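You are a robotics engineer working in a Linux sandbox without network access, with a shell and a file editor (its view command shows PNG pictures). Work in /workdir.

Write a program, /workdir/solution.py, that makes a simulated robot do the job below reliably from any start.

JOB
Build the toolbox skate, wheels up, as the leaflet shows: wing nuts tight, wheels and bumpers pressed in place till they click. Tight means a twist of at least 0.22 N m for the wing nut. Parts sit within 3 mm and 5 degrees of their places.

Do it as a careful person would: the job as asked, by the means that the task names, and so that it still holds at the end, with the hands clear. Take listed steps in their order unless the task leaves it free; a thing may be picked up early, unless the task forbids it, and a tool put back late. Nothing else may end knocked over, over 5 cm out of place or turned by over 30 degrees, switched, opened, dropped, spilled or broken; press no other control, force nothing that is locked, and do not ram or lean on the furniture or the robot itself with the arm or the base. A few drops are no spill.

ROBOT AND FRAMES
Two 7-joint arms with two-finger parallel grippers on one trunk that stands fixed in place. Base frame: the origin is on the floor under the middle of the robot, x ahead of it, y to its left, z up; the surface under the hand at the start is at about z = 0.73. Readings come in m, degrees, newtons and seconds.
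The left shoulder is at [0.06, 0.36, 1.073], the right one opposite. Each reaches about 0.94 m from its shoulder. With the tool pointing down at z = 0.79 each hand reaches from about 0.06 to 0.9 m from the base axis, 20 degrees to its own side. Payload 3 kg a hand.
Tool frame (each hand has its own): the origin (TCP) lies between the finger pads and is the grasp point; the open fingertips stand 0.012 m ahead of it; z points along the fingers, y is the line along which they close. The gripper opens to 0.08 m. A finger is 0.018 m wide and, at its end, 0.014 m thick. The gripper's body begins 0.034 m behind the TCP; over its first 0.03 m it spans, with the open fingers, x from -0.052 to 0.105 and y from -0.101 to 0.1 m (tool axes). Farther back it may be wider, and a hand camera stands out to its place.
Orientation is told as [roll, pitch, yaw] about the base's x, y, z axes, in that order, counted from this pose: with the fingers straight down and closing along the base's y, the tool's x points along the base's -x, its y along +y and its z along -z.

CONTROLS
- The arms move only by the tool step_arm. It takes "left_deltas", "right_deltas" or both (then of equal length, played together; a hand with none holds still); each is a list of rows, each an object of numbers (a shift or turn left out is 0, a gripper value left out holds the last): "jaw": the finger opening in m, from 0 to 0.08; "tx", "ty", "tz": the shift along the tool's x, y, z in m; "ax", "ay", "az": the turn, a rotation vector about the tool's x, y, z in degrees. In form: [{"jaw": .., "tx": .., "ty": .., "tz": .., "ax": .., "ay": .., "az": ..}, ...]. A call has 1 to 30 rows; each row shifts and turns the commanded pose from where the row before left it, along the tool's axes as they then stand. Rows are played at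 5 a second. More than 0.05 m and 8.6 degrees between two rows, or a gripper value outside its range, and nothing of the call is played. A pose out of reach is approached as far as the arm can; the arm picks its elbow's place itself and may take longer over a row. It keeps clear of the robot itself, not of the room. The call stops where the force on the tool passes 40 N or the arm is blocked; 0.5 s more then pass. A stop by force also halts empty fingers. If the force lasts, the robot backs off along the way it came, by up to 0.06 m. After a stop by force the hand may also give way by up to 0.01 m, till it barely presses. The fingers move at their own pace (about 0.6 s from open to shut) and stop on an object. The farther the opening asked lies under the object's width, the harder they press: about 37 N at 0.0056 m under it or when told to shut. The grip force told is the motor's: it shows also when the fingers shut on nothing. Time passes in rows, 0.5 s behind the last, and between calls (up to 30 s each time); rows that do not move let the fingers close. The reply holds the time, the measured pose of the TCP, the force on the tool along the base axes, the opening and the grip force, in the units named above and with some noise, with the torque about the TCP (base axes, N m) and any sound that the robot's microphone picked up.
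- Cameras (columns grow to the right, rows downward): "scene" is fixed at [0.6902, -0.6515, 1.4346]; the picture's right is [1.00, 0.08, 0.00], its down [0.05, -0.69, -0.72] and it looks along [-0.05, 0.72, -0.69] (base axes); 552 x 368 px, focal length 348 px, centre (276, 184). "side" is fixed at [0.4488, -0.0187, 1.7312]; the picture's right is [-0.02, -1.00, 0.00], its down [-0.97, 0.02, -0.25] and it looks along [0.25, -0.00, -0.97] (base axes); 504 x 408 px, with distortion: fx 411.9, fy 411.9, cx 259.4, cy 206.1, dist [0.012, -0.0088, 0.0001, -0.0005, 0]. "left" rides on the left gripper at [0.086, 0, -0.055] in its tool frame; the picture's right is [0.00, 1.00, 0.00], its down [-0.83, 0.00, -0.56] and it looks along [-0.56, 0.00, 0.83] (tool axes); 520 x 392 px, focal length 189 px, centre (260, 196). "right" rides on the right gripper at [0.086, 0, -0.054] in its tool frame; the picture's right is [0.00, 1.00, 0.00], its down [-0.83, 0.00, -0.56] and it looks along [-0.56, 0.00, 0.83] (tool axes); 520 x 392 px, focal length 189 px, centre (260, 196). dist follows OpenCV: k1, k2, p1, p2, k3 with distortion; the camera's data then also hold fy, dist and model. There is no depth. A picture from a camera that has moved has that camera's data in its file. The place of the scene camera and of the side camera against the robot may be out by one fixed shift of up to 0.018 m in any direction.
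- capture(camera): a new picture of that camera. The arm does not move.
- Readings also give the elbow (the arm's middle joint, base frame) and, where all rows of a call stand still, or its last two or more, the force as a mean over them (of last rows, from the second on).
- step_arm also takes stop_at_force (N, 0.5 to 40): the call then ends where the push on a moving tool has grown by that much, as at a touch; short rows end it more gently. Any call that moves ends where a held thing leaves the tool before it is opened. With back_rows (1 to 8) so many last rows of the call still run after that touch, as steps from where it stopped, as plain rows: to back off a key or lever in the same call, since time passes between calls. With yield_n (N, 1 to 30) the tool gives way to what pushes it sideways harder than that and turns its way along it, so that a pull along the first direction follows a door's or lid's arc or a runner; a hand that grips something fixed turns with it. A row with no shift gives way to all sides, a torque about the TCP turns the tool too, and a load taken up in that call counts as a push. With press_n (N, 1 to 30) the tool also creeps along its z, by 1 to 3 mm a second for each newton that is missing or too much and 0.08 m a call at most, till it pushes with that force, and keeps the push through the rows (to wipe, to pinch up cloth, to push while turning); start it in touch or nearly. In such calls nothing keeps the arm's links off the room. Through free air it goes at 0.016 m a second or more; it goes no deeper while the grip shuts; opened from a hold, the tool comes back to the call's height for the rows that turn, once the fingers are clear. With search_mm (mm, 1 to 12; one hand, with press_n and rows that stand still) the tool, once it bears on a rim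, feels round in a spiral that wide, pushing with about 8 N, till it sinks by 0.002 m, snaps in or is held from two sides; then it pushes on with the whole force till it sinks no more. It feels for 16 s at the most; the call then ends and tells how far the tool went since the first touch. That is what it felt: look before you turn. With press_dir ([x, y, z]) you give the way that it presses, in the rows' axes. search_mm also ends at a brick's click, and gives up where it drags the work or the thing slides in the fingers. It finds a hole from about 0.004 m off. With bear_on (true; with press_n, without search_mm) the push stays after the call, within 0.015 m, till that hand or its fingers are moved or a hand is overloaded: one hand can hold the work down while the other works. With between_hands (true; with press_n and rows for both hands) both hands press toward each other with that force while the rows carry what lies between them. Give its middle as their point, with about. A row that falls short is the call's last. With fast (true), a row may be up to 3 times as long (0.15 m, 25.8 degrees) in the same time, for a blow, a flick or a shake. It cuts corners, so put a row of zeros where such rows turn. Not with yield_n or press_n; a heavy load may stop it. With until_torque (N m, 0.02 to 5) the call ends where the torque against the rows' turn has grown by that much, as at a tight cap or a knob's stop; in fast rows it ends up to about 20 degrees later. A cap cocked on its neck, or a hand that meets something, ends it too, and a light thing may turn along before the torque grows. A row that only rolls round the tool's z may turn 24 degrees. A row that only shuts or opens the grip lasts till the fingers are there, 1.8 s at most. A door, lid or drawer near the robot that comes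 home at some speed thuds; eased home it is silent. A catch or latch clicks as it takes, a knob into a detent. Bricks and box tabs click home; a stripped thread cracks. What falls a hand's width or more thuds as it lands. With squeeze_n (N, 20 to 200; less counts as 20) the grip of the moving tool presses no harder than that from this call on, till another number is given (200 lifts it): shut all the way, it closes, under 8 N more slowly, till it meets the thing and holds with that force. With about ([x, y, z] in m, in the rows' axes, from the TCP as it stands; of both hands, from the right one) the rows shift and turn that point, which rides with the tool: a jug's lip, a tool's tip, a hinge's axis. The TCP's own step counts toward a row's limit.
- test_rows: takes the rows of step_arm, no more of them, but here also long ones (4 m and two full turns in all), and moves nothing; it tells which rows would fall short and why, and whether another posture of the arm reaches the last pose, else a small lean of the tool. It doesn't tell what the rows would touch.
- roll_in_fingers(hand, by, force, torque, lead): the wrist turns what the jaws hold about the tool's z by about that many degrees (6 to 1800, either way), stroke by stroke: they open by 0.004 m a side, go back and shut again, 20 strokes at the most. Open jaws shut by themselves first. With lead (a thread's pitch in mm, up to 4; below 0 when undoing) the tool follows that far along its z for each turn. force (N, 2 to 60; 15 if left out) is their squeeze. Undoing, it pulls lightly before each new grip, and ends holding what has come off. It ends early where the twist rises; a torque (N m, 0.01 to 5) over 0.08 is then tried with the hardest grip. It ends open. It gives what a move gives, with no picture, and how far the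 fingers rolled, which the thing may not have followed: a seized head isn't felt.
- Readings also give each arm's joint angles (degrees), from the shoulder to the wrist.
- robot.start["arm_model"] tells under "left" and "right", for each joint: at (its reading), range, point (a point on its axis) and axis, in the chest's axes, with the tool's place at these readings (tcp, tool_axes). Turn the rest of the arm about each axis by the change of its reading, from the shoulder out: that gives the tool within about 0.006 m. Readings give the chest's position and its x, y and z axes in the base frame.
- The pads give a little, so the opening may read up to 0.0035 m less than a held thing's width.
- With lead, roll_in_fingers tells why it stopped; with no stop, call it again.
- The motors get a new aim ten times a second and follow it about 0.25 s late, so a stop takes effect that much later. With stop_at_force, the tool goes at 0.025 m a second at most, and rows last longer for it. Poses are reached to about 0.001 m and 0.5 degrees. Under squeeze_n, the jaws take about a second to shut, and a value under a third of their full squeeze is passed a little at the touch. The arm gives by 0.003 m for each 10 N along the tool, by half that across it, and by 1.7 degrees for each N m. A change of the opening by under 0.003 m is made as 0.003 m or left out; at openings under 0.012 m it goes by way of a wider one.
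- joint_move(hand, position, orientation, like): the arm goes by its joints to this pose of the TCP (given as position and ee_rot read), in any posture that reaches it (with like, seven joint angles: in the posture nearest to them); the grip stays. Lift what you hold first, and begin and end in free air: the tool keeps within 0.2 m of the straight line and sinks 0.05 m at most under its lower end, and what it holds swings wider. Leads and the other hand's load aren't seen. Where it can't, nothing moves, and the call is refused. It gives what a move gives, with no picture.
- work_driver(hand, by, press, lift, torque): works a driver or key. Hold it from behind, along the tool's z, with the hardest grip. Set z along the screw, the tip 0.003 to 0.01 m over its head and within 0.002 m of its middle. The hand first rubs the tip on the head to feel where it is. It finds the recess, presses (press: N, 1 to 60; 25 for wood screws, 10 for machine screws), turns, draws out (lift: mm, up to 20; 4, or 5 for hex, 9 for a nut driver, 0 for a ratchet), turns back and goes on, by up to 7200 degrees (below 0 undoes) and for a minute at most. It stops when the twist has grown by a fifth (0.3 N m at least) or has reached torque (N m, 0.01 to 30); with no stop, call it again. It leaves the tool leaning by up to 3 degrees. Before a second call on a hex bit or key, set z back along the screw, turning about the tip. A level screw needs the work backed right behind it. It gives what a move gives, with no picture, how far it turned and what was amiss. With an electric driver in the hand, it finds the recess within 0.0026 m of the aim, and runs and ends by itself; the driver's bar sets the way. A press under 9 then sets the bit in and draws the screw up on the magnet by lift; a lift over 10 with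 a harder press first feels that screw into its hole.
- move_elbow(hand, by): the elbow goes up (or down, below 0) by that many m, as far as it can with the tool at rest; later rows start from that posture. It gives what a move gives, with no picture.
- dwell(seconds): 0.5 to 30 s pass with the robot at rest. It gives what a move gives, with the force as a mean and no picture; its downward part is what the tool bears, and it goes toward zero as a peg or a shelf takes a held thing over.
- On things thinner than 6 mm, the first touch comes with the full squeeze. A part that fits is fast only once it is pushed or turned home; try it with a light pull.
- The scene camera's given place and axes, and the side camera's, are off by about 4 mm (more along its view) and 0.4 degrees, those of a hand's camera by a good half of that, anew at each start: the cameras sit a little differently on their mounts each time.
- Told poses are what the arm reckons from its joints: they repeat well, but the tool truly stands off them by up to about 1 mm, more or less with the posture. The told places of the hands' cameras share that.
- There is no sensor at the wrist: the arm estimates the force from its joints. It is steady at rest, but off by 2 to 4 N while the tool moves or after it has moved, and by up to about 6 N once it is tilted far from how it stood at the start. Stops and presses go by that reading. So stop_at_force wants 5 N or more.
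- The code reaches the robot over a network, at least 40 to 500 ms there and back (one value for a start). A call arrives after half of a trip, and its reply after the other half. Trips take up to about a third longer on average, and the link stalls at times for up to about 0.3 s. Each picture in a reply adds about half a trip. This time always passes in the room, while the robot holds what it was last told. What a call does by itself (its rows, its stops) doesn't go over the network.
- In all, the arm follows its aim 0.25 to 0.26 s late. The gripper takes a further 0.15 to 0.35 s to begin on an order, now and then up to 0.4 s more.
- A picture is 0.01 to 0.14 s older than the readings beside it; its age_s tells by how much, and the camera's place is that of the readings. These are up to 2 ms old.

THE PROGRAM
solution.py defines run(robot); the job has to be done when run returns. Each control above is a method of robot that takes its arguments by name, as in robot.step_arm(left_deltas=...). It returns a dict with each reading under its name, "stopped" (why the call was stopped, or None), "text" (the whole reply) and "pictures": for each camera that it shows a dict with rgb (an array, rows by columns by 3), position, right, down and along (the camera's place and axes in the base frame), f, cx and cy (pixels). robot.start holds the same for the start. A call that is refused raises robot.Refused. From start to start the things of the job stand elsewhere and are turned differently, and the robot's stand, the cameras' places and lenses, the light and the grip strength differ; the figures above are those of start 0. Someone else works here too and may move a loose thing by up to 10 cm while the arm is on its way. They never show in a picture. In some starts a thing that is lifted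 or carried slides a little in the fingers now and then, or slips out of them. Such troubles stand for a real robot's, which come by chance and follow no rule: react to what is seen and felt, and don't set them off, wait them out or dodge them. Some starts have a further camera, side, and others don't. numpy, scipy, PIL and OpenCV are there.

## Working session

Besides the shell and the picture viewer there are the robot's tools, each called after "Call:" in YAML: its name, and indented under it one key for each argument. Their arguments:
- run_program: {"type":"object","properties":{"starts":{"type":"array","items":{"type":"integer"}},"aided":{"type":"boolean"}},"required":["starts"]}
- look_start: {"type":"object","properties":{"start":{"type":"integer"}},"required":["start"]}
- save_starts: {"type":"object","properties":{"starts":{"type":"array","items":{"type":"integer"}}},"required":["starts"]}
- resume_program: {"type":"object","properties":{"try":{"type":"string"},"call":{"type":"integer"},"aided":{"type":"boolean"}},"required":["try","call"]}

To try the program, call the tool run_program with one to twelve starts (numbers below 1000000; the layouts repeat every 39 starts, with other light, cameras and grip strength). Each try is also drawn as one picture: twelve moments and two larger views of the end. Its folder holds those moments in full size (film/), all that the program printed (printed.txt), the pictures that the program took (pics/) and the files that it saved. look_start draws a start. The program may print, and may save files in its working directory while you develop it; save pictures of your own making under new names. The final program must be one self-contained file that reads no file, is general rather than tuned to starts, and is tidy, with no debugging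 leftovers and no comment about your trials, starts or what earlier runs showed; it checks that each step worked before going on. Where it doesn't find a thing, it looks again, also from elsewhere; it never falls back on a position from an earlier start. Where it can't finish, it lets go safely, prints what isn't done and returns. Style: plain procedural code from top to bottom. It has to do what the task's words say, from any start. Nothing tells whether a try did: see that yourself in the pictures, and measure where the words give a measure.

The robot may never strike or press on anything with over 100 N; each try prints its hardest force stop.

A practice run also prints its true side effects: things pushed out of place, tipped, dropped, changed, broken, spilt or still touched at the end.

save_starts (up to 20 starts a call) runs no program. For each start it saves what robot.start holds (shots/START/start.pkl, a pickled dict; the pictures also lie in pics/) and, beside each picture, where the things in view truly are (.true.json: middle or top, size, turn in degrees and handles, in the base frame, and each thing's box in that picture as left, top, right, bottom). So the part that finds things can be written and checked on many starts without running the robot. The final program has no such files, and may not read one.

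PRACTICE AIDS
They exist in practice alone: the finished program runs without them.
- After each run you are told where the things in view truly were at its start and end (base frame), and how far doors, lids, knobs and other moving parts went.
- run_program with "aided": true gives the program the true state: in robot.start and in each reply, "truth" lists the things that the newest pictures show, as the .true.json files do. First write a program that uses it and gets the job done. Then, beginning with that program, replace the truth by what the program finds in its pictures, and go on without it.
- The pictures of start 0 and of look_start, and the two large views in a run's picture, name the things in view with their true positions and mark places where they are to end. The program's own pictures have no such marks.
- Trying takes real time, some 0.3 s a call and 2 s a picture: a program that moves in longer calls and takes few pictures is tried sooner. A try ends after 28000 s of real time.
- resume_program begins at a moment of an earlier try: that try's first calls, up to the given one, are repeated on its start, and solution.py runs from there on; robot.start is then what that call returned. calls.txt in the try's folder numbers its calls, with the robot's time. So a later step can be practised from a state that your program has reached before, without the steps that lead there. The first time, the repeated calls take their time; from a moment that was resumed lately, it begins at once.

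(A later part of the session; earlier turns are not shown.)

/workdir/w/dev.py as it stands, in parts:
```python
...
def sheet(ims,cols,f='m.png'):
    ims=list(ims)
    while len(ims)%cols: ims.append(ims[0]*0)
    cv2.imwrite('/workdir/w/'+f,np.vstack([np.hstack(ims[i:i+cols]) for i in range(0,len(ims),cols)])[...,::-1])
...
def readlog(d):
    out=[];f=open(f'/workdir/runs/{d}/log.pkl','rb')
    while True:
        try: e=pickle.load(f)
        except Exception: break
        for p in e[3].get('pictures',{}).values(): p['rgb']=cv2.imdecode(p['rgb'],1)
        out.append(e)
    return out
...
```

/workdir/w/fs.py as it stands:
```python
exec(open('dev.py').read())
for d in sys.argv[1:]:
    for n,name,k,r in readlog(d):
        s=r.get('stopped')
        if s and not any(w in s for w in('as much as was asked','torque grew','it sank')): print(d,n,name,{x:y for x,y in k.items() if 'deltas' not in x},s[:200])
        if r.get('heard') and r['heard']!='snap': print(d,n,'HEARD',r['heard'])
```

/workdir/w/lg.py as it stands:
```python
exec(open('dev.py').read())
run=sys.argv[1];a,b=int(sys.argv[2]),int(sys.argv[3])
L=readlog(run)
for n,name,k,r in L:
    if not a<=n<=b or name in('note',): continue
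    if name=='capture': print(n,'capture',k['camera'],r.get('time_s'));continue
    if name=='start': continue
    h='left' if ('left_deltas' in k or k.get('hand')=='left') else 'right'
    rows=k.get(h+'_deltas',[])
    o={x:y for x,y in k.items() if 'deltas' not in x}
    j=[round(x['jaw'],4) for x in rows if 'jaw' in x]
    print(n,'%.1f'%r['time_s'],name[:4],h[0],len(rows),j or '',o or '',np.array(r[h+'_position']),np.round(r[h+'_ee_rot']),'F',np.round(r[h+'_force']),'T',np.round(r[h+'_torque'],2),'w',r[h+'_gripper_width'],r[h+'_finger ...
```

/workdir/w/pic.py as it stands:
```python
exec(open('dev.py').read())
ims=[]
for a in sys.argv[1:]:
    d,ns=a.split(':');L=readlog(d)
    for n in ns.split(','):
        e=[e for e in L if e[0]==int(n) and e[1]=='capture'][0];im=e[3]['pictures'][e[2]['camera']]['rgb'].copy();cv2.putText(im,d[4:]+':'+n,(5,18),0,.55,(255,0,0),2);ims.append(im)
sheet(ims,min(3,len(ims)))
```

```bash
cd /workdir; cut -c1-190 runs/016_start125/notes.txt | head -120; cd w; python3 fs.py 016_start125
```

```text
18 41s PLAN fork left 0 13 0.82 [0.796 0.317 0.752]
20 64s refind fork 0.05 [-5.8 4.6 -0.0] 7.24
20 64s FAILED the fork is not where it was seen
21 66s elbow 25.56 [-17.8 50.4 29.6 77.2 -26.4 59.0 -183.9]
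22 68s elbow 19.53 [-13.5 48.7 23.2 77.4 -20.5 57.8 -186.6] [0.8 -0.7 0.0]
25 72s spot fork [0.710 0.330 0.738] 0.72
25 72s PLAN fork left 0 13 0.74 [0.718 0.329 0.752]
27 79s refind fork 0.82 [-0.4 -0.6 0.2] 0.30
29 85s grip fork 36.00 31.80 [0.3 0.6 0.3]
31 89s in hand fork 0.85 [0.7 0.6 0.2 0.1 -0.7 -0.0] 0.87 [0.2 0.6 0.6 0.1 -0.6 -0.0]
31 89s deck [0.8 0.6] [0.5 -0.2 0.7]
34 96s fork over 0.46
36 98s deck [0.8 0.6] [0.0 -0.1 0.6]
36 98s seat fork 0.68 [-0.2 -1.9 0.0]
36 98s PLAN fork left 3 0 0.93 [0.809 0.173 0.752]
38 102s refind fork 0.85 [-1.1 -1.0 0.0] 0.10
40 108s grip fork 36.00 32.00 [-0.5 -0.2 1.1]
42 113s in hand fork 0.86 [-1.1 0.6 1.0 0.1 -0.6 -0.1] 0.85 [-1.2 0.6 1.1 0.0 -0.6 -0.1]
42 113s deck [0.9 0.4] [0.1 -0.2 0.7]
44 118s fork over 1.83
46 121s deck [0.7 0.5] [-0.4 -0.2 0.5]
46 121s seat fork 0.32 [2.0 -9.5 -0.0]
50 128s deck [0.7 0.4] [-0.4 -0.5 0.4]
50 128s seat fork 0.14 [7.2 6.5 0.0]
50 128s deck [0.6 0.6] [0.1 -0.1 0.2]
50 128s seat fork 0.22 [-7.2 -9.9 0.0]
50 128s FAILED the fork does not sit in its place
54 136s spot fork [0.780 -0.118 0.738] 0.34
59 154s elbow 29.09 [18.6 68.4 26.6 56.5 -32.0 46.9 -174.0]
60 155s elbow 19.91 [23.3 66.4 17.7 57.3 -21.5 44.9 -177.8] [-0.1 -0.8 0.9]
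61 155s tumbled 0.10 0.08 [730.8 -145.6 776.5] 143.54
61 155s spot fork [0.583 -0.125 0.738] 0.28
69 178s tumbled 0.06 0.04 [592.1 -149.7 758.9] 80.58
69 178s spot fork [0.568 -0.073 0.738] 0.26
74 193s elbow -37.44 [-20.4 45.2 50.8 115.8 -51.4 45.0 -137.9]
75 196s elbow -9.89 [12.8 30.6 16.3 119.1 -15.2 32.5 -160.2] [-0.4 0.9 0.4]
76 196s tumbled 0.05 0.08 [627.3 -50.4 761.1] 143.12
76 196s PLAN fork right 1 13 1.29 [0.469 0.229 0.752]
78 203s refind fork 0.81 [1.0 0.3 -0.0] 0.60
80 208s grip fork 36.00 31.90 [1.0 -0.2 0.3]
82 215s in hand fork 0.86 [0.3 0.3 -0.1 -0.0 -0.3 -0.1] 0.86 [0.9 0.3 -0.7 0.0 -0.6 -0.1]
82 215s deck [0.9 0.5] [-0.5 0.3 0.0]
86 222s fork over 5.59
87 235s search [-2.1 -1.6 0.2] stopped in row 1 (right hand): it sank and bears again, or is held fro 
89 237s deck [0.9 0.7] [-1.8 0.1 0.2]
89 237s seat fork 0.73 [0.2 -0.5 0.0]
89 237s PLAN fork left 2 13 2.08 [0.572 0.265 0.752]
90 243s unwind [-4.2 -7.5 -35.7 140.4 -5.7 46.0 -25.6]
91 245s unwound [-39.6 -6.3 -0.2 140.7 0.1 45.3 -29.8]
93 249s refind fork 0.82 [0.9 -2.4 0.2] 0.18
96 256s grip fork 36.00 31.70 [-0.2 0.1 -0.4]
98 260s in hand fork 0.85 [0.9 0.5 0.1 0.0 -1.1 -0.0] 0.87 [-0.3 0.5 1.4 -0.0 -0.6 0.0]
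98 260s deck [0.7 0.5] [-0.8 -0.6 0.2]
101 265s fork over 13.88
102 284s search [-3.0 -1.4 -0.5] None 
104 286s deck [0.8 0.6] [-2.9 -0.5 0.2]
104 286s seat fork 0.73 [-0.2 -2.8 0.0]
104 286s LOOK
121 325s spot fork [0.290 0.172 0.738] 0.41
121 325s spot fork [0.290 -0.165 0.738] 0.40
121 325s spot fork [0.815 -0.035 0.738] 0.32
122 332s elbow -47.44 [3.1 71.5 45.0 48.7 -44.4 72.9 -163.1]
123 334s elbow -7.03 [20.2 63.3 6.1 50.7 -5.8 66.2 -174.7] [-0.2 0.4 0.1]
127 345s elbow 32.29 [37.2 70.8 -29.3 48.4 30.4 66.4 93.5]
128 347s elbow 26.41 [34.6 69.6 -23.6 48.5 24.4 65.5 95.1] [0.3 0.2 0.2]
129 347s tumbled 0.03 0.24 [784.5 -59.3 769.9] 126.16
129 347s spot fork [0.290 -0.123 0.738] 0.32
129 347s spot fork [0.778 -0.055 0.738] 0.30
130 351s elbow 25.27 [36.4 65.2 -23.9 57.4 24.8 61.6 93.4]
131 352s elbow 15.44 [31.3 63.5 -14.4 57.7 15.0 60.3 97.0] [-0.1 0.1 0.0]
135 364s elbow -28.68 [7.4 62.6 28.3 57.7 -27.6 65.6 -166.1]
136 365s elbow -26.00 [8.8 62.0 25.6 57.8 -25.0 65.1 -167.0] [-0.0 0.0 -0.8]
137 365s tumbled 0.22 0.20 [757.9 -77.5 765.0] 33.31
137 365s spot fork [0.290 0.130 0.738] 0.26
137 365s spot fork [0.748 -0.085 0.738] 0.23
143 380s tumbled 0.18 0.21 [748.0 -78.1 754.5] 154.97
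143 380s spot fork [0.288 0.012 0.738] 0.22
149 397s tumbled 0.15 0.06 [250.3 -3.8 760.2] 95.80
149 397s LOOK
166 443s elbow 27.60 [-13.3 31.0 55.4 114.3 -32.9 51.6 -75.1]
167 445s elbow 9.79 [13.8 20.4 25.4 115.6 -11.9 46.4 -88.6] [0.6 -0.6 -0.4]
168 445s spot fork [0.783 -0.053 0.738] 0.41
169 453s elbow 32.21 [20.2 76.0 26.2 36.8 -27.0 70.9 -163.8]
170 454s elbow 8.02 [27.4 73.3 6.0 38.2 -6.2 68.6 -168.7] [0.3 -0.6 0.8]
175 463s tumbled 0.14 0.26 [774.7 -60.1 757.3] 129.43
175 463s spot fork [0.818 -0.030 0.738] 0.28
180 476s elbow -31.00 [45.3 65.7 -29.0 63.3 35.4 44.3 71.9]
181 478s elbow -7.68 [32.1 61.4 -7.4 64.8 8.8 40.0 83.1] [-0.2 0.1 1.0]
182 478s tumbled 0.06 0.16 [766.4 -57.8 743.8] 148.28
182 478s spot fork [0.290 -0.190 0.738] 0.27
182 478s spot fork [0.288 -0.148 0.738] 0.27
182 478s spot fork [0.288 -0.040 0.738] 0.26
188 496s tumbled 0.06 0.07 [324.7 -44.4 820.8] 164.91
188 496s spot fork [0.750 -0.083 0.738] 0.25
189 501s elbow 33.49 [17.7 70.4 30.6 49.9 -31.3 66.2 -157.4]
190 503s elbow 23.15 [22.0 68.0 20.9 50.8 -21.3 64.0 -160.0] [0.3 0.3 0.5]
195 514s tumbled 0.25 0.20 [755.8 -79.3 755.0] 83.67
195 514s spot fork [0.290 0.107 0.738] 0.21
195 514s spot fork [0.290 -0.233 0.738] 0.21
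195 514s LOOK
207 545s elbow -26.16 [-2.1 52.0 29.3 71.5 -32.1 49.5 22.9]
208 546s elbow -21.27 [1.2 50.7 24.0 71.7 -26.8 48.2 20.7] [0.4 -0.2 1.2]
210 550s elbow -30.20 [-8.6 44.3 41.0 90.9 -32.6 57.4 -42.5]
211 552s elbow -17.97 [3.0 38.9 25.6 91.8 -19.3 53.8 -49.5] [0.3 0.6 0.9]
213 556s elbow -27.77 [-5.9 36.1 46.1 101.9 -31.3 55.5 -131.9]
214 558s elbow -17.02 [6.5 30.5 31.0 102.7 -19.6 52.1 -138.6] [-0.5 0.0 -0.8]
215 558s spot fork [0.290 -0.320 0.738] 0.44
215 558s spot fork [0.293 -0.430 0.738] 0.33
215 558s spot fork [0.295 0.342 0.738] 0.32
215 558s spot fork [0.805 -0.035 0.738] 0.30
216 564s elbow -26.81 [9.6 63.5 26.3 54.9 -25.5 67.0 -167.5]
217 565s elbow -15.99 [15.1 61.4 15.4 55.6 -14.9 65.1 -171.2] [-0.2 -0.3 -0.7]
221 577s elbow 27.32 [37.1 66.9 -25.3 54.6 26.1 63.1 94.2]
222 578s elbow 18.43 [32.9 65.1 -16.9 55.3 17.3 61.6 97.0] [-0.1 0.8 -0.2]
223 578s tumbled 0.07 0.19 [746.0 -69.2 752.4] 74.16
223 578s spot fork [0.740 -0.088 0.738] 0.29
228 593s elbow -29.97 [-1.4 56.9 31.9 77.5 -32.1 54.7 -162.7]
229 595s elbow -11.62 [12.1 52.1 12.8 78.7 -12.7 50.7 -171.7] [-0.0 0.2 0.6]
230 595s tumbled 0.14 0.18 [749.1 -67.3 752.7] 147.95
230 595s spot fork [0.770 -0.058 0.738] 0.29
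```

View /workdir/runs/016_start125/film.png

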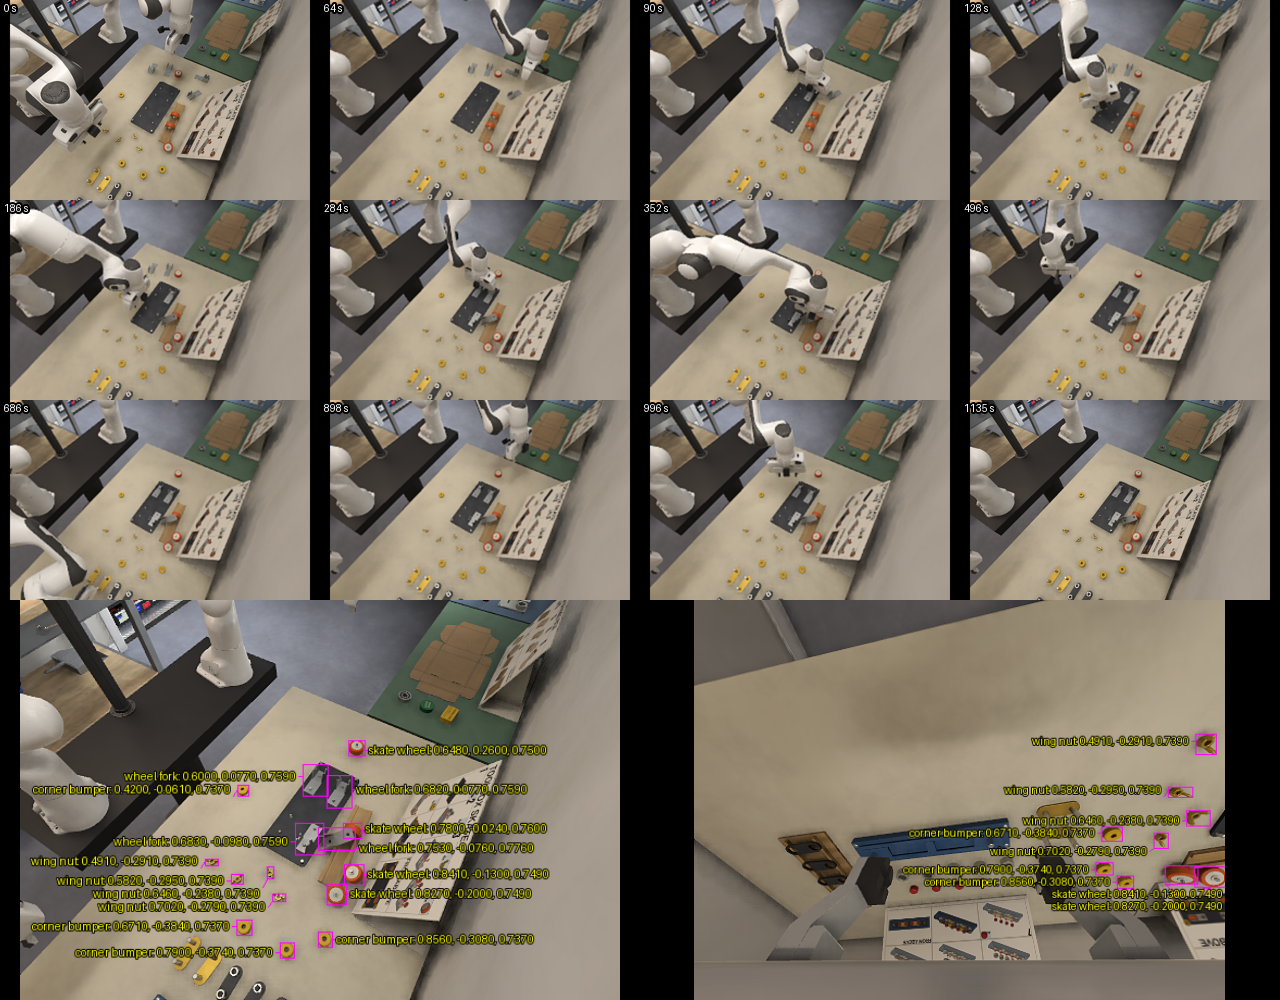

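```bash
cd /workdir/w; python3 lg.py 016_start125 38 50 j | cut -c1-300; python3 pic.py 016_start125:42,46,48,50,52,54
```

```text
38 capture left None
39 106.2 step l 11  {'stop_at_force': 10} [0.795  0.1487 0.7554] [   0.    0. -117.] F [-3.  1. -1.] T [-0.18 -0.37 -0.06] w 0.0479 0.1 J [ 11  66   8  62  -9  53 -97]  
40 108.2 step l 1 [0.0]  [0.795  0.1488 0.7554] [   0.    0. -117.] F [-2.  1. -0.] T [-0.24 -0.31 -0.05] w 0.036 32.0 J [ 11  66   8  62  -9  53 -97]  
41 113.2 step l 20   [ 0.6039 -0.1216  0.7866] [ -0.   0. -90.] F [-3.  1. -1.] T [-0.2  -0.34 -0.05] w 0.036 32.4 J [ 38  53   5  80  -5  47 -46]  
42 capture left None
43 115.1 step l 1   [ 0.6044 -0.124   0.7791] [  0.   0. -90.] F [-3.  2. -1.] T [-0.24 -0.55  0.06] w 0.036 32.1 J [ 38  54   4  79  -6  47 -45]  
44 118.5 step l 11  {'stop_at_force': 9} [ 0.6046 -0.1243  0.7635] [ -0.   0. -90.] F [-1.  2. -2.] T [-0.22 -0.22 -0.02] w 0.036 32.2 J [ 38  56   4  78  -6  46 -45] stopped in row 11 (left hand): the force on the tool changed by as much as was asked; the  
45 120.8 step l 5 [0.048]  [ 0.604  -0.1238  0.8081] [ -0.   0. -90.] F [-2.  3. -3.] T [-0.37 -0.27  0.  ] w 0.0479 0.0 J [ 38  51   5  80  -5  49 -45]  
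46 capture left None
47 123.9 step l 6 [0.08]  [ 0.6049 -0.0967  0.8296] [  -0.    0. -120.] F [-4.  3. -2.] T [-0.38 -0.49  0.04] w 0.0799 0.0 J [ 31  46  11  86 -11  48 -74]  
48 capture left None
49 127.9 step l 12 [0.08]  [ 0.6042 -0.0955  0.8299] [  0.  -0. -40.] F [-2.  3. -4.] T [-0.43 -0.41 -0.07] w 0.0799 0.0 J [42 45 -3 87  3 47 -1]  
50 capture left None
```

View /workdir/w/m.png

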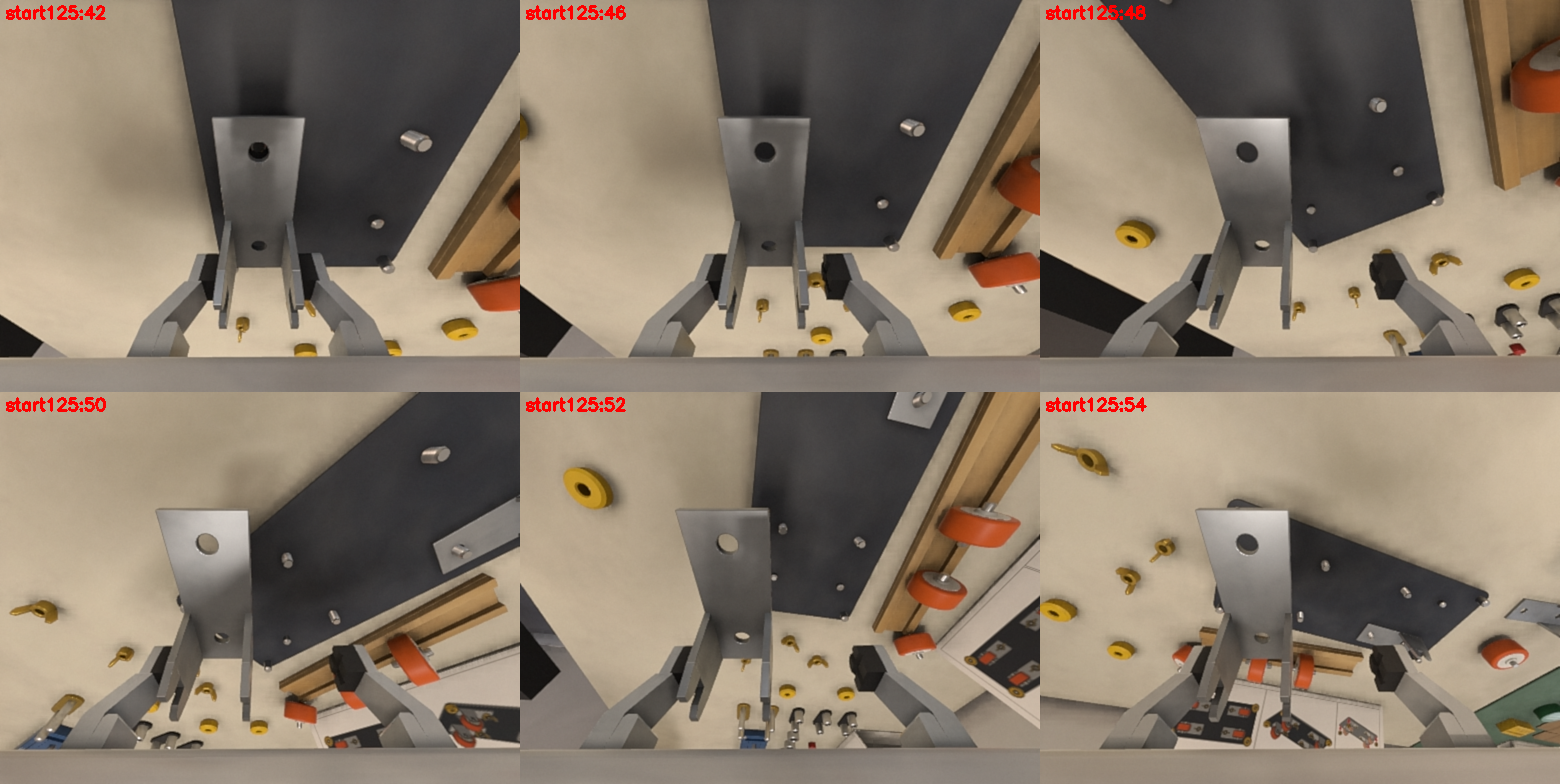

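```bash
cd /workdir/w; python3 lg.py 016_start125 51 64 | cut -c1-200; grep -n -B12 -A8 "FAILED" ../runs/016_start128/notes.txt | cut -c1-160 | head -120; python3 fs.py 016_start125 016_start128 016_start124 016_start118
```

```text
51 131.2 step l 7 [0.08]  [ 0.6046 -0.0959  0.8799] [  0.  -0. -80.] F [-2.  3. -2.] T [-0.53 -0.44 -0.04] w 0.0799 0.0 J   
52 capture left None
53 135.8 step l 15 [0.08]  [ 0.6046 -0.0963  0.8798] [ 0.  0. 20.] F [-2.  2. -1.] T [-0.32 -0.3  -0.09] w 0.0799 0.1 J   
54 capture left None
55 141.8 step l 5 [0.08]  [ 0.7464 -0.0948  0.8145] [-13.  -4.  40.] F [-1.  1. -1.] T [-0.23 -0.15  0.02] w 0.0799 0.1 J   
56 capture left None
57 146.2 step l 14 [0.08]  [ 0.7472 -0.0962  0.8149] [  1. -14. -40.] F [-2.  1. -3.] T [-0.17 -0.31  0.05] w 0.0799 0.0 J   
58 capture left None
59 153.5 step l 28 [0.08]  [ 0.7469 -0.0959  0.8157] [ -2.  14. 140.] F [-3.  3.  0.] T [-0.32 -0.43  0.05] w 0.0799 0.0 J   
60 154.9 move l 0  {'hand': 'left', 'by': 0.3} [ 0.7466 -0.0962  0.8159] [ -2.  14. 140.] F [-4.  1.  0.] T [-0.2  -0.58  0.05] w 0.0799 0.0 J   
61 capture left None
62 164.1 step l 30   [0.4512 0.5871 0.9642] [ -1.  -1. -12.] F [-2.  1. -0.] T [-0.05 -0.23 -0.12] w 0.0799 0.0 J   
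63 165.9 step l 4   [0.4193 0.6602 0.9795] [ 0. -0. 10.] F [-3.  2. -0.] T [-0.4  -0.34  0.09] w 0.0799 0.1 J   
64 169.8 step r 15 [0.08]  [ 0.5821 -0.1244  0.8146] [-0.  0. 80.] F [ 1. -1.  2.] T [0.06 0.05 0.08] w 0.0799 0.2 J   
22-50 124s refind fork 0.80 [0.3 -0.4 -0.1] 0.08
23-52 128s grip fork 35.60 36.60 [0.1 0.2 0.4]
24-54 134s in hand fork 0.86 [-0.8 -0.7 0.2 0.2 0.2 -0.3] 0.87 [-0.9 -0.8 0.2 0.3 0.2 -0.4]
25-54 134s deck [0.9 0.4] [-0.3 1.2 -0.5]
26-56 138s fork over 6.80
27-57 141s search [-0.7 0.5 0.7] stopped in row 1 (left hand): it sank and bears again, or is held from 
28-59 143s deck [0.6 0.5] [-1.3 1.1 -0.6]
29-59 143s seat fork 0.31 [4.0 -8.1 0.0]
30-63 149s deck [0.6 0.5] [-1.9 0.6 -0.3]
31-63 149s seat fork 0.20 [-0.8 -10.2 0.0]
32-63 149s deck [0.7 0.4] [-1.2 1.5 -0.6]
33-63 149s seat fork 0.14 [7.8 1.9 -0.0]
34:63 149s FAILED the fork does not sit in its place
35-66 155s elbow 25.21 [4.1 37.1 39.2 104.9 -29.9 49.2 -122.1]
36-67 156s elbow 12.66 [19.8 31.7 21.3 105.9 -15.1 45.5 -131.0] [0.1 -0.3 0.1]
37-68 156s spot fork [0.528 -0.010 0.738] 0.26
38-74 169s tumbled 0.13 0.10 [517.5 17.4 759.4] 34.16
39-74 169s spot fork [0.488 -0.023 0.738] 0.24
40-80 181s tumbled 0.15 0.16 [462.4 -23.6 757.1] 172.51
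41-80 181s spot fork [0.583 -0.018 0.738] 0.19
42-86 192s tumbled 0.16 0.10 [563.5 -68.7 787.6] 110.06
43-86 192s PLAN fork left 1 0 1.39 [0.811 0.373 0.752]
44-87 199s elbow -27.63 [14.2 62.9 -26.9 64.9 28.3 58.2 47.4]
45-88 200s elbow -22.50 [11.3 61.9 -22.1 64.8 23.2 57.4 49.4] [0.4 0.2 0.2]
46-89 200s refind fork 0.21 [1.8 7.4 0.0] 1.05
47:89 200s FAILED the fork is not where it was seen
48-90 203s elbow -26.49 [19.0 53.2 -29.6 72.0 26.8 61.5 86.5]
49-91 204s elbow -21.18 [15.5 51.7 -24.2 72.2 21.7 60.4 88.7] [-0.5 -0.5 -0.4]
50-94 208s spot fork [0.828 0.390 0.738] 0.35
51-100 221s tumbled 0.32 0.11 [840.3 353.2 757.5] 17.48
52-100 221s spot fork [0.805 0.355 0.738] 0.35
53-105 234s elbow 29.62 [-20.5 58.9 30.4 72.6 -30.8 56.9 -185.5]
54-106 235s elbow 4.53 [-2.9 54.1 4.6 73.7 -4.2 52.8 -197.7] [0.4 -0.9 0.8]
55-107 235s tumbled 0.31 0.14 [820.8 338.2 748.1] 102.62
--
102-203 470s stroke 180.00 2.65 -0.05 14.90 [2.1 -1.1 -1.6] False
103-205 480s stroke 180.60 2.02 0.01 14.90 [2.3 -0.9 -0.4] False
104-207 491s stroke 179.80 1.40 0.04 14.90 [0.2 -0.2 -1.3] False
105-209 502s stroke 179.90 0.77 0.10 14.90 [1.2 -0.4 -3.1] False
106-211 511s stroke 180.50 0.15 0.05 15.40 [1.2 -1.3 -1.6] True
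107-212 512s tight 0.52
108-213 514s tight 0.64
109-215 516s deck [1.0 0.3] [-1.3 1.0 -0.5]
110-215 516s seat wing nut 0.75 [0.2 -0.9 -0.0]
111-215 516s PLAN wing nut left 1 0 1.93 [0.440 -0.116 0.740]
112-217 520s refind wing nut 0.77 [0.2 -0.9 -0.0] 0.60
113-220 525s grip wing nut 15.90 37.10 [-0.5 -0.0 -0.1]
114:221 527s FAILED stopped in row 8 (left hand): the held thing left the tool; the comman
115-226 535s spot wing nut [0.493 -0.070 0.739] 0.69
116-226 535s PLAN wing nut right 1 0 2.96 [0.620 -0.322 0.739]
117-227 543s unwind [23.6 -13.9 -62.9 139.6 -17.0 47.9 -17.3]
118-228 546s unwound [-38.3 -6.3 -1.5 140.7 -0.5 45.3 -29.4]
119-230 549s refind wing nut 0.82 [-0.0 0.9 0.0] 1.86
120-233 555s grip wing nut 15.90 37.50 [0.0 0.1 -0.0]
121-234 561s elbow -26.33 [4.9 50.8 29.4 95.1 -33.9 43.4 -114.6]
122-235 562s elbow -11.65 [18.7 46.4 13.3 96.3 -15.6 39.1 -124.9] [-0.0 -0.1 -0.6]
--
136-261 653s stroke 179.90 0.00 -0.05 15.10 [-3.4 -1.9 0.6] False
137-263 663s stroke 179.80 0.00 -0.01 15.10 [-3.1 -1.7 -0.4] False
138-265 672s stroke 180.10 0.00 0.03 15.10 [-2.4 -1.2 0.4] False
139-267 683s stroke 180.00 0.00 -0.11 15.90 [-1.1 -0.8 -0.4] False
140-269 690s stroke 179.60 0.00 0.02 15.90 [0.8 1.6 0.5] True
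141-270 691s tight 0.58
142-271 692s tight 0.73
143-273 694s deck [0.9 0.4] [1.5 1.8 0.5]
144-273 694s seat wing nut 0.73 [0.2 1.1 0.0]
145-273 694s PLAN wing nut right 2 0 2.59 [0.603 -0.233 0.740]
146-275 699s refind wing nut 0.85 [-0.3 1.1 0.0] 0.58
147-278 704s grip wing nut 15.90 36.50 [0.1 0.0 -0.1]
148:279 706s FAILED stopped in row 8 (right hand): the held thing left the tool; the comma
149-284 714s spot wing nut [0.570 -0.203 0.739] 0.75
150-284 714s PLAN wing nut left 0 0 2.44 [0.571 -0.203 0.740]
151-287 728s refind wing nut 0.76 [-0.8 -0.2 -0.0] 0.54
152-289 733s grip wing nut 15.90 36.40 [0.4 0.5 0.3]
153-291 738s in hand wing nut 0.67 [-1.0 -0.7 -0.2 -0.0 0.1 -0.5] 0.74 [1.1 -0.8 -1.6 -0.0 -0.4 -0.3]
154-291 738s deck [0.9 0.2] [0.9 1.5 -0.2]
155-295 743s nut over 7.57
156-296 749s nut turned None 6.37 [2.0 2.7 2.2]
016_start128 119 HEARD thud
016_start128 221 step_arm {} stopped in row 8 (left hand): the held thing left the tool; the commanded pose is now the measured one
016_start128 279 step_arm {} stopped in row 8 (right hand): the held thing left the tool; the commanded pose is now the measured one
016_start124 151 step_arm {'press_n': 6} stopped in row 16 (right hand): the force on the tool passed its limit at 40 N (the readings are from after the stop); the commanded pose is now the measured one
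016_start118 312 step_arm {'stop_at_force': 5} stopped in row 20 (right hand): the held thing left the tool; the commanded pose is now the measured one
```

```bash
cd /workdir/w; python3 pic.py 016_start125:56,58,61 016_start128:59,61,63,65,68,70,86,89,94;  python3 lg.py 016_start128 54 125 | cut -c1-170 | grep -v capture | awk 'NR<12 || NR>35'; sed -n 55,80p ../runs/016_start128/notes.txt | cut -c1-150
```

```text
55 135.6 step l 1   [ 0.5553 -0.0737  0.7779] [  0.   0. -89.] F [ 0. -2. -0.] T [ 0.21 -0.08  0.07] w 0.0359 37.0 J   
56 138.0 step l 11  {'stop_at_force': 9} [ 0.555  -0.0741  0.768 ] [  0.   0. -89.] F [-0.  0. -0.] T [ 0.11 -0.06 -0.03] w 0.0359 37.3 J  stopped in row 9 (left hand): t
57 140.8 step l 1  {'press_n': 10, 'search_mm': 3, 'press_dir': [1.224644933904086e-16, -0.0017453283658983088, 0.9999984769132877]} [ 0.5545 -0.0729  0.7619] [ -1.   0. 
58 142.8 step l 5 [0.048]  [ 0.5549 -0.0728  0.8064] [ -1.   0. -90.] F [ 1. -1. -3.] T [ 0.11 -0.01 -0.01] w 0.0478 0.0 J   
60 145.5 step l 8 [0.08]  [ 0.5547 -0.0476  0.8302] [  0.  -0. -40.] F [ 1. -1. -2.] T [ 0.11 -0.11  0.03] w 0.0799 0.0 J   
62 148.8 step l 12 [0.08]  [ 0.5547 -0.0481  0.8302] [  -0.    0. -120.] F [ 0. -0. -2.] T [ 0.   -0.16  0.04] w 0.0799 0.1 J   
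64 151.3 step l 7 [0.08]  [ 0.5547 -0.0482  0.8803] [  0.   0. -80.] F [ 1. -0. -2.] T [ 0.03 -0.05 -0.02] w 0.0799 0.0 J   
66 155.2 step l 15 [0.08]  [ 0.5549 -0.0478  0.8802] [  0.  -0. 180.] F [ 0. -1. -2.] T [ 0.08 -0.03 -0.02] w 0.0799 0.0 J   
67 156.4 move l 0  {'hand': 'left', 'by': 0.3} [ 0.5548 -0.0481  0.8801] [  0.  -0. 180.] F [ 1. -0. -2.] T [-0.03  0.16 -0.03] w 0.0799 0.1 J   
69 162.7 step l 10 [0.08]  [ 0.5278 -0.0097  0.8154] [  0.   0. 120.] F [-0. -0. -0.] T [ 0.09  0.   -0.02] w 0.0799 0.1 J   
71 165.9 step l 12 [0.08]  [ 0.5278 -0.0098  0.8148] [   0.    0. -160.] F [ 0. -1. -3.] T [-0.04 -0.01 -0.01] w 0.0799 0.0 J   
117 256.7 step l 6 [0.08]  [0.6862 0.2671 0.9191] [  0. -14.  15.] F [-1.  0. -1.] T [-0.11 -0.14 -0.03] w 0.0799 0.1 J   
119 260.0 step l 12 [0.08]  [0.5364 0.2271 0.9013] [ -0.  -0. -60.] F [ 1.  0. -1.] T [ 0.01  0.01 -0.09] w 0.0799 0.0 J   thud
121 263.8 step l 15 [0.08]  [0.4459 0.1462 0.9294] [  -0.    0. -160.] F [ 1.  1. -0.] T [-0.13  0.13 -0.04] w 0.0799 0.0 J   
123 269.5 step l 24   [0.42  0.66  0.979] [-0.  0. 10.] F [ 1. -1.  0.] T [ 0.05 -0.07 -0.06] w 0.0799 0.1 J   
124 273.1 step r 15 [0.08]  [ 0.496  -0.1331  0.9594] [  0.  18. -25.] F [ 0. -0. -0.] T [-0.04 -0.03 -0.11] w 0.0799 0.1 J   
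107 235s tumbled 0.31 0.14 [820.8 338.2 748.1] 102.62
107 235s spot fork [0.845 0.342 0.738] 0.22
112 249s elbow -37.05 [18.2 70.1 -33.8 52.1 34.7 66.2 69.6]
113 250s elbow -14.43 [8.3 65.5 -13.2 53.4 13.3 62.5 76.5] [0.3 0.0 1.0]
114 250s tumbled 0.20 0.13 [839.7 341.1 757.3] 111.05
114 250s LOOK
131 282s spot fork [0.800 0.362 0.738] 0.70
131 282s spot fork [0.823 0.397 0.738] 0.66
138 303s tumbled 0.00 0.06 [811.3 392.8 831.2] 147.93
138 303s spot fork [0.475 0.275 0.738] 0.35
144 316s tumbled 0.77 0.18 [485.0 264.2 756.2] 18.75
144 316s PLAN fork right 1 13 1.38 [0.491 0.260 0.752]
146 331s elbow -39.91 [27.4 64.7 39.9 70.1 -42.2 59.7 -59.1]
147 332s elbow -20.61 [38.9 58.3 21.0 71.6 -22.0 54.0 -67.3] [-1.9 0.5 -1.5]
148 332s refind fork 0.86 [-0.8 2.0 0.2] 0.25
150 337s grip fork 35.90 36.80 [-0.3 -0.2 0.2]
152 342s in hand fork 0.91 [0.5 0.1 -0.1 -0.1 -0.7 -0.1] 0.91 [0.3 0.0 -0.0 -0.1 -0.7 -0.2]
152 342s deck [0.7 0.5] [-1.1 0.7 0.4]
155 348s fork over -0.38
157 350s deck [0.9 0.6] [-1.4 1.6 0.5]
157 350s seat fork 0.74 [0.7 -0.2 0.0]
157 350s PLAN fork left 3 2 4.74 [0.811 0.373 0.751]
160 359s refind fork 0.73 [-1.3 -0.8 0.1] 0.36
163 364s grip fork 35.90 36.80 [0.2 0.0 -0.2]
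165 372s elbow 43.36 [-3.2 55.7 46.8 102.5 -50.4 39.8 -21.7]
166 374s elbow 6.17 [33.2 40.7 7.7 106.0 3.2 28.4 -54.1] [-1.7 0.8 1.0]
```

View /workdir/w/m.png

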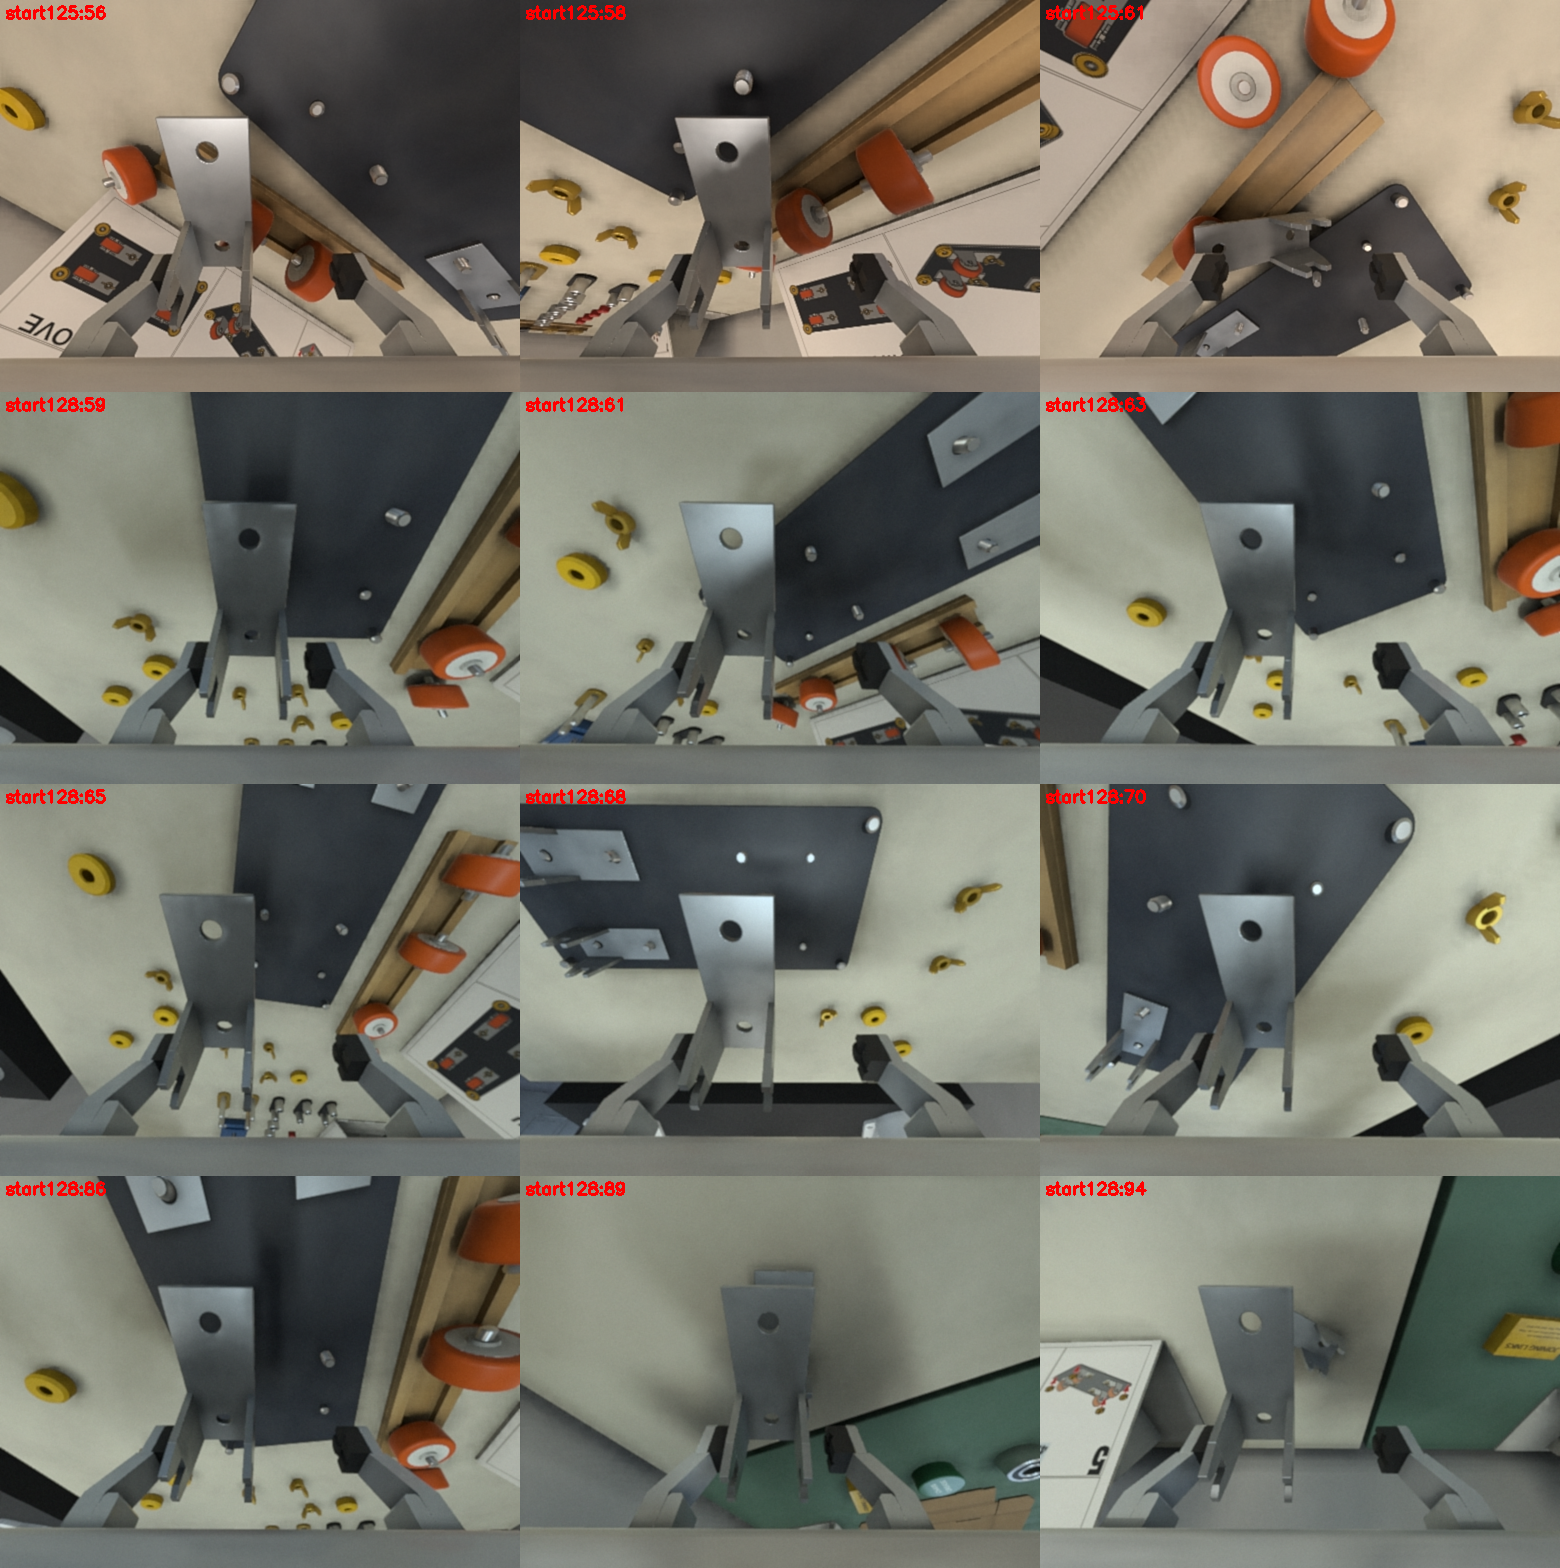

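```bash
cd /workdir/w; cat dev.py | head -60; cat > t30.py <<'E'
exec(open('dev.py').read())
ims=[]
for d,ns in (('016_start125',(31,42,46,48)),('016_start128',(54,59,61,89))):
    L=readlog(d)
    for n in ns:
        e=[e for e in L if e[0]==n and e[1]=='capture'][0];im=e[3]['pictures'][e[2]['camera']]['rgb'][200:350,140:400].copy()
        im=cv2.resize(im,None,fx=3,fy=3,interpolation=cv2.INTER_CUBIC);im=(255*(im/255.)**0.6).astype(np.uint8);cv2.putText(im,d[4:]+':%d'%n,(5,18),0,.55,(255,0,0),2);ims.append(im)
sheet(ims,2)
E
python3 t30.py; grep -h "PLAN fork" ../runs/01[0-6]_*/notes.txt | awk '{print $5,$6,$7}' | sort | uniq -c | sort -rn | head -20
```

```text
import glob,pickle,json,time,sys,os
os.environ['OMP_NUM_THREADS']='1';os.environ['OPENBLAS_NUM_THREADS']='1'
exec(''.join(open(f).read() for f in sorted(glob.glob('/workdir/src/[a-y]_*.py'))))
cv2.setNumThreads(1)
np.set_printoptions(suppress=True,linewidth=170,precision=4)
NAME={'fork':'wheel fork','wing nut':'wing nut','wheel':'skate wheel','bumper':'corner bumper'}
def tool_of(r,h): return frame(r[h+"_position"],*r[h+"_ee_rot"])@DOWN
def init(d):
    state.clear();state.update({'mount':{h:inv(tool_of(d,h))@told_camera(d['pictures'][h]) for h in HANDS},'mount error':{h:np.eye(4) for h in HANDS},'calibrated':set(),'table colour':{},'mounted':{k:[] for k in KINDS},'leaflet':None,'tray':None})
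def truth(s):
    out=[]
    for f in glob.glob(f'/workdir/shots/{s%39}/pics/*.true.json'):
        for t in json.load(open(f))['things']:
            if not any(o['centre']==t['centre'] for o in out): out.append(t)
    return out
def draw(view,rgb,things,sc=2):
    im=cv2.resize(rgb,None,fx=sc,fy=sc,interpolation=cv2.INTER_CUBIC)
    m=cv2.resize(view['clear'].astype(np.uint8),None,fx=sc,fy=sc,interpolation=0);im[cv2.Canny(m*255,50,100)>0]=(255,0,255)
    for k,p in things:
        for a in (outline(view,k,p)[1]+.5)*sc-.5:
            if abs(a).max()<1e4: cv2.circle(im,(int(round(a[0])),int(round(a[1]))),1 if sc>2 else 0,(0,255,0) if k!='bumper' else (0,0,255),-1)
    return im
def sheet(ims,cols,f='m.png'):
    ims=list(ims)
    while len(ims)%cols: ims.append(ims[0]*0)
    cv2.imwrite('/workdir/w/'+f,np.vstack([np.hstack(ims[i:i+cols]) for i in range(0,len(ims),cols)])[...,::-1])
class FakeRobot:
    def __init__(s,d): s.start=d
def shot(s): return pickle.load(open(f'/workdir/shots/{s}/start.pkl','rb'))
def readlog(d):
    out=[];f=open(f'/workdir/runs/{d}/log.pkl','rb')
    while True:
        try: e=pickle.load(f)
        except Exception: break
        for p in e[3].get('pictures',{}).values(): p['rgb']=cv2.imdecode(p['rgb'],1)
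        out.append(e)
    return out
def survey_views(d,n=8):
    L=readlog(d);vs=begin(FakeRobot(L[0][3]))
    for v in vs: v['rgb']=L[0][3]['pictures'][v['hand']]['rgb']
    state['deck']=find_deck(vs)
    for e in [e for e in L if e[1]=='capture'][:n]:
        h=e[2]['camera'];vs.append(make_view(e[3]['pictures'][h],h,.08));vs[-1]['rgb']=e[3]['pictures'][h]['rgb']
    for h in HANDS[::-1]:
        own=[v for v in vs if v['hand']==h];calibrate(own);learn_table_colour(own)
    for v in vs: add_colours(v)
    return vs,L
def compare(k,parts,tr):
    T=[t for t in tr if t['name']==NAME[k]];o=[]
    for sc,P in parts:
        m=middle_of(k,P);t=min(T,key=lambda t:norm(m-t['centre']));e=(m-t['centre'])*1000
        a={'fork':(yaw_of(P)-t['yaw']-90+180)%360-180,'wing nut':(yaw_of(P)-t['yaw']+90)%180-90,'bumper':0,'wheel':np.degrees(np.arccos(abs(P[2,2])))-abs(90-t['tilt'])}[k]
        o.append('%.2f'%sc+('(%.0f %.0f %.0f %.0f°)'%(*e,a) if norm(e)<15 else '[x %.2f %.2f]'%tuple(m[:2])))
    return ' '.join(o)
import zlib
def load_state(L,n):
    e=[e for e in L if e[1]=='note' and e[0]<=n][-1];st=pickle.loads(zlib.decompress(e[2]))
    begin(FakeRobot(L[0][3]));state.update(st);state['reply']=[e for e in L if e[0]<=n and 'left_position' in e[3]][-1][3]
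def view_at(L,n):
    e=[e for e in L if e[0]==n and e[1]=='capture'][0];h=e[2]['camera'];r=[x for x in L if x[0]<n and 'left_position' in x[3]][-1][3]
     25 left 0 13
     15 left 3 0
     13 right 2 0
     13 left 0 0
     12 right 1 13
      8 left 2 13
      7 left None 42
      5 left 1 0
      4 left None 35
      4 left 3 1
      4 left 2 16
      3 right 3 13
      3 left 3 18
      3 left 1 2
      3 left 1 18
      2 left 1 4
      2 left 0 1
      1 right 2 2
      1 right 1 33
      1 right 1 17
```

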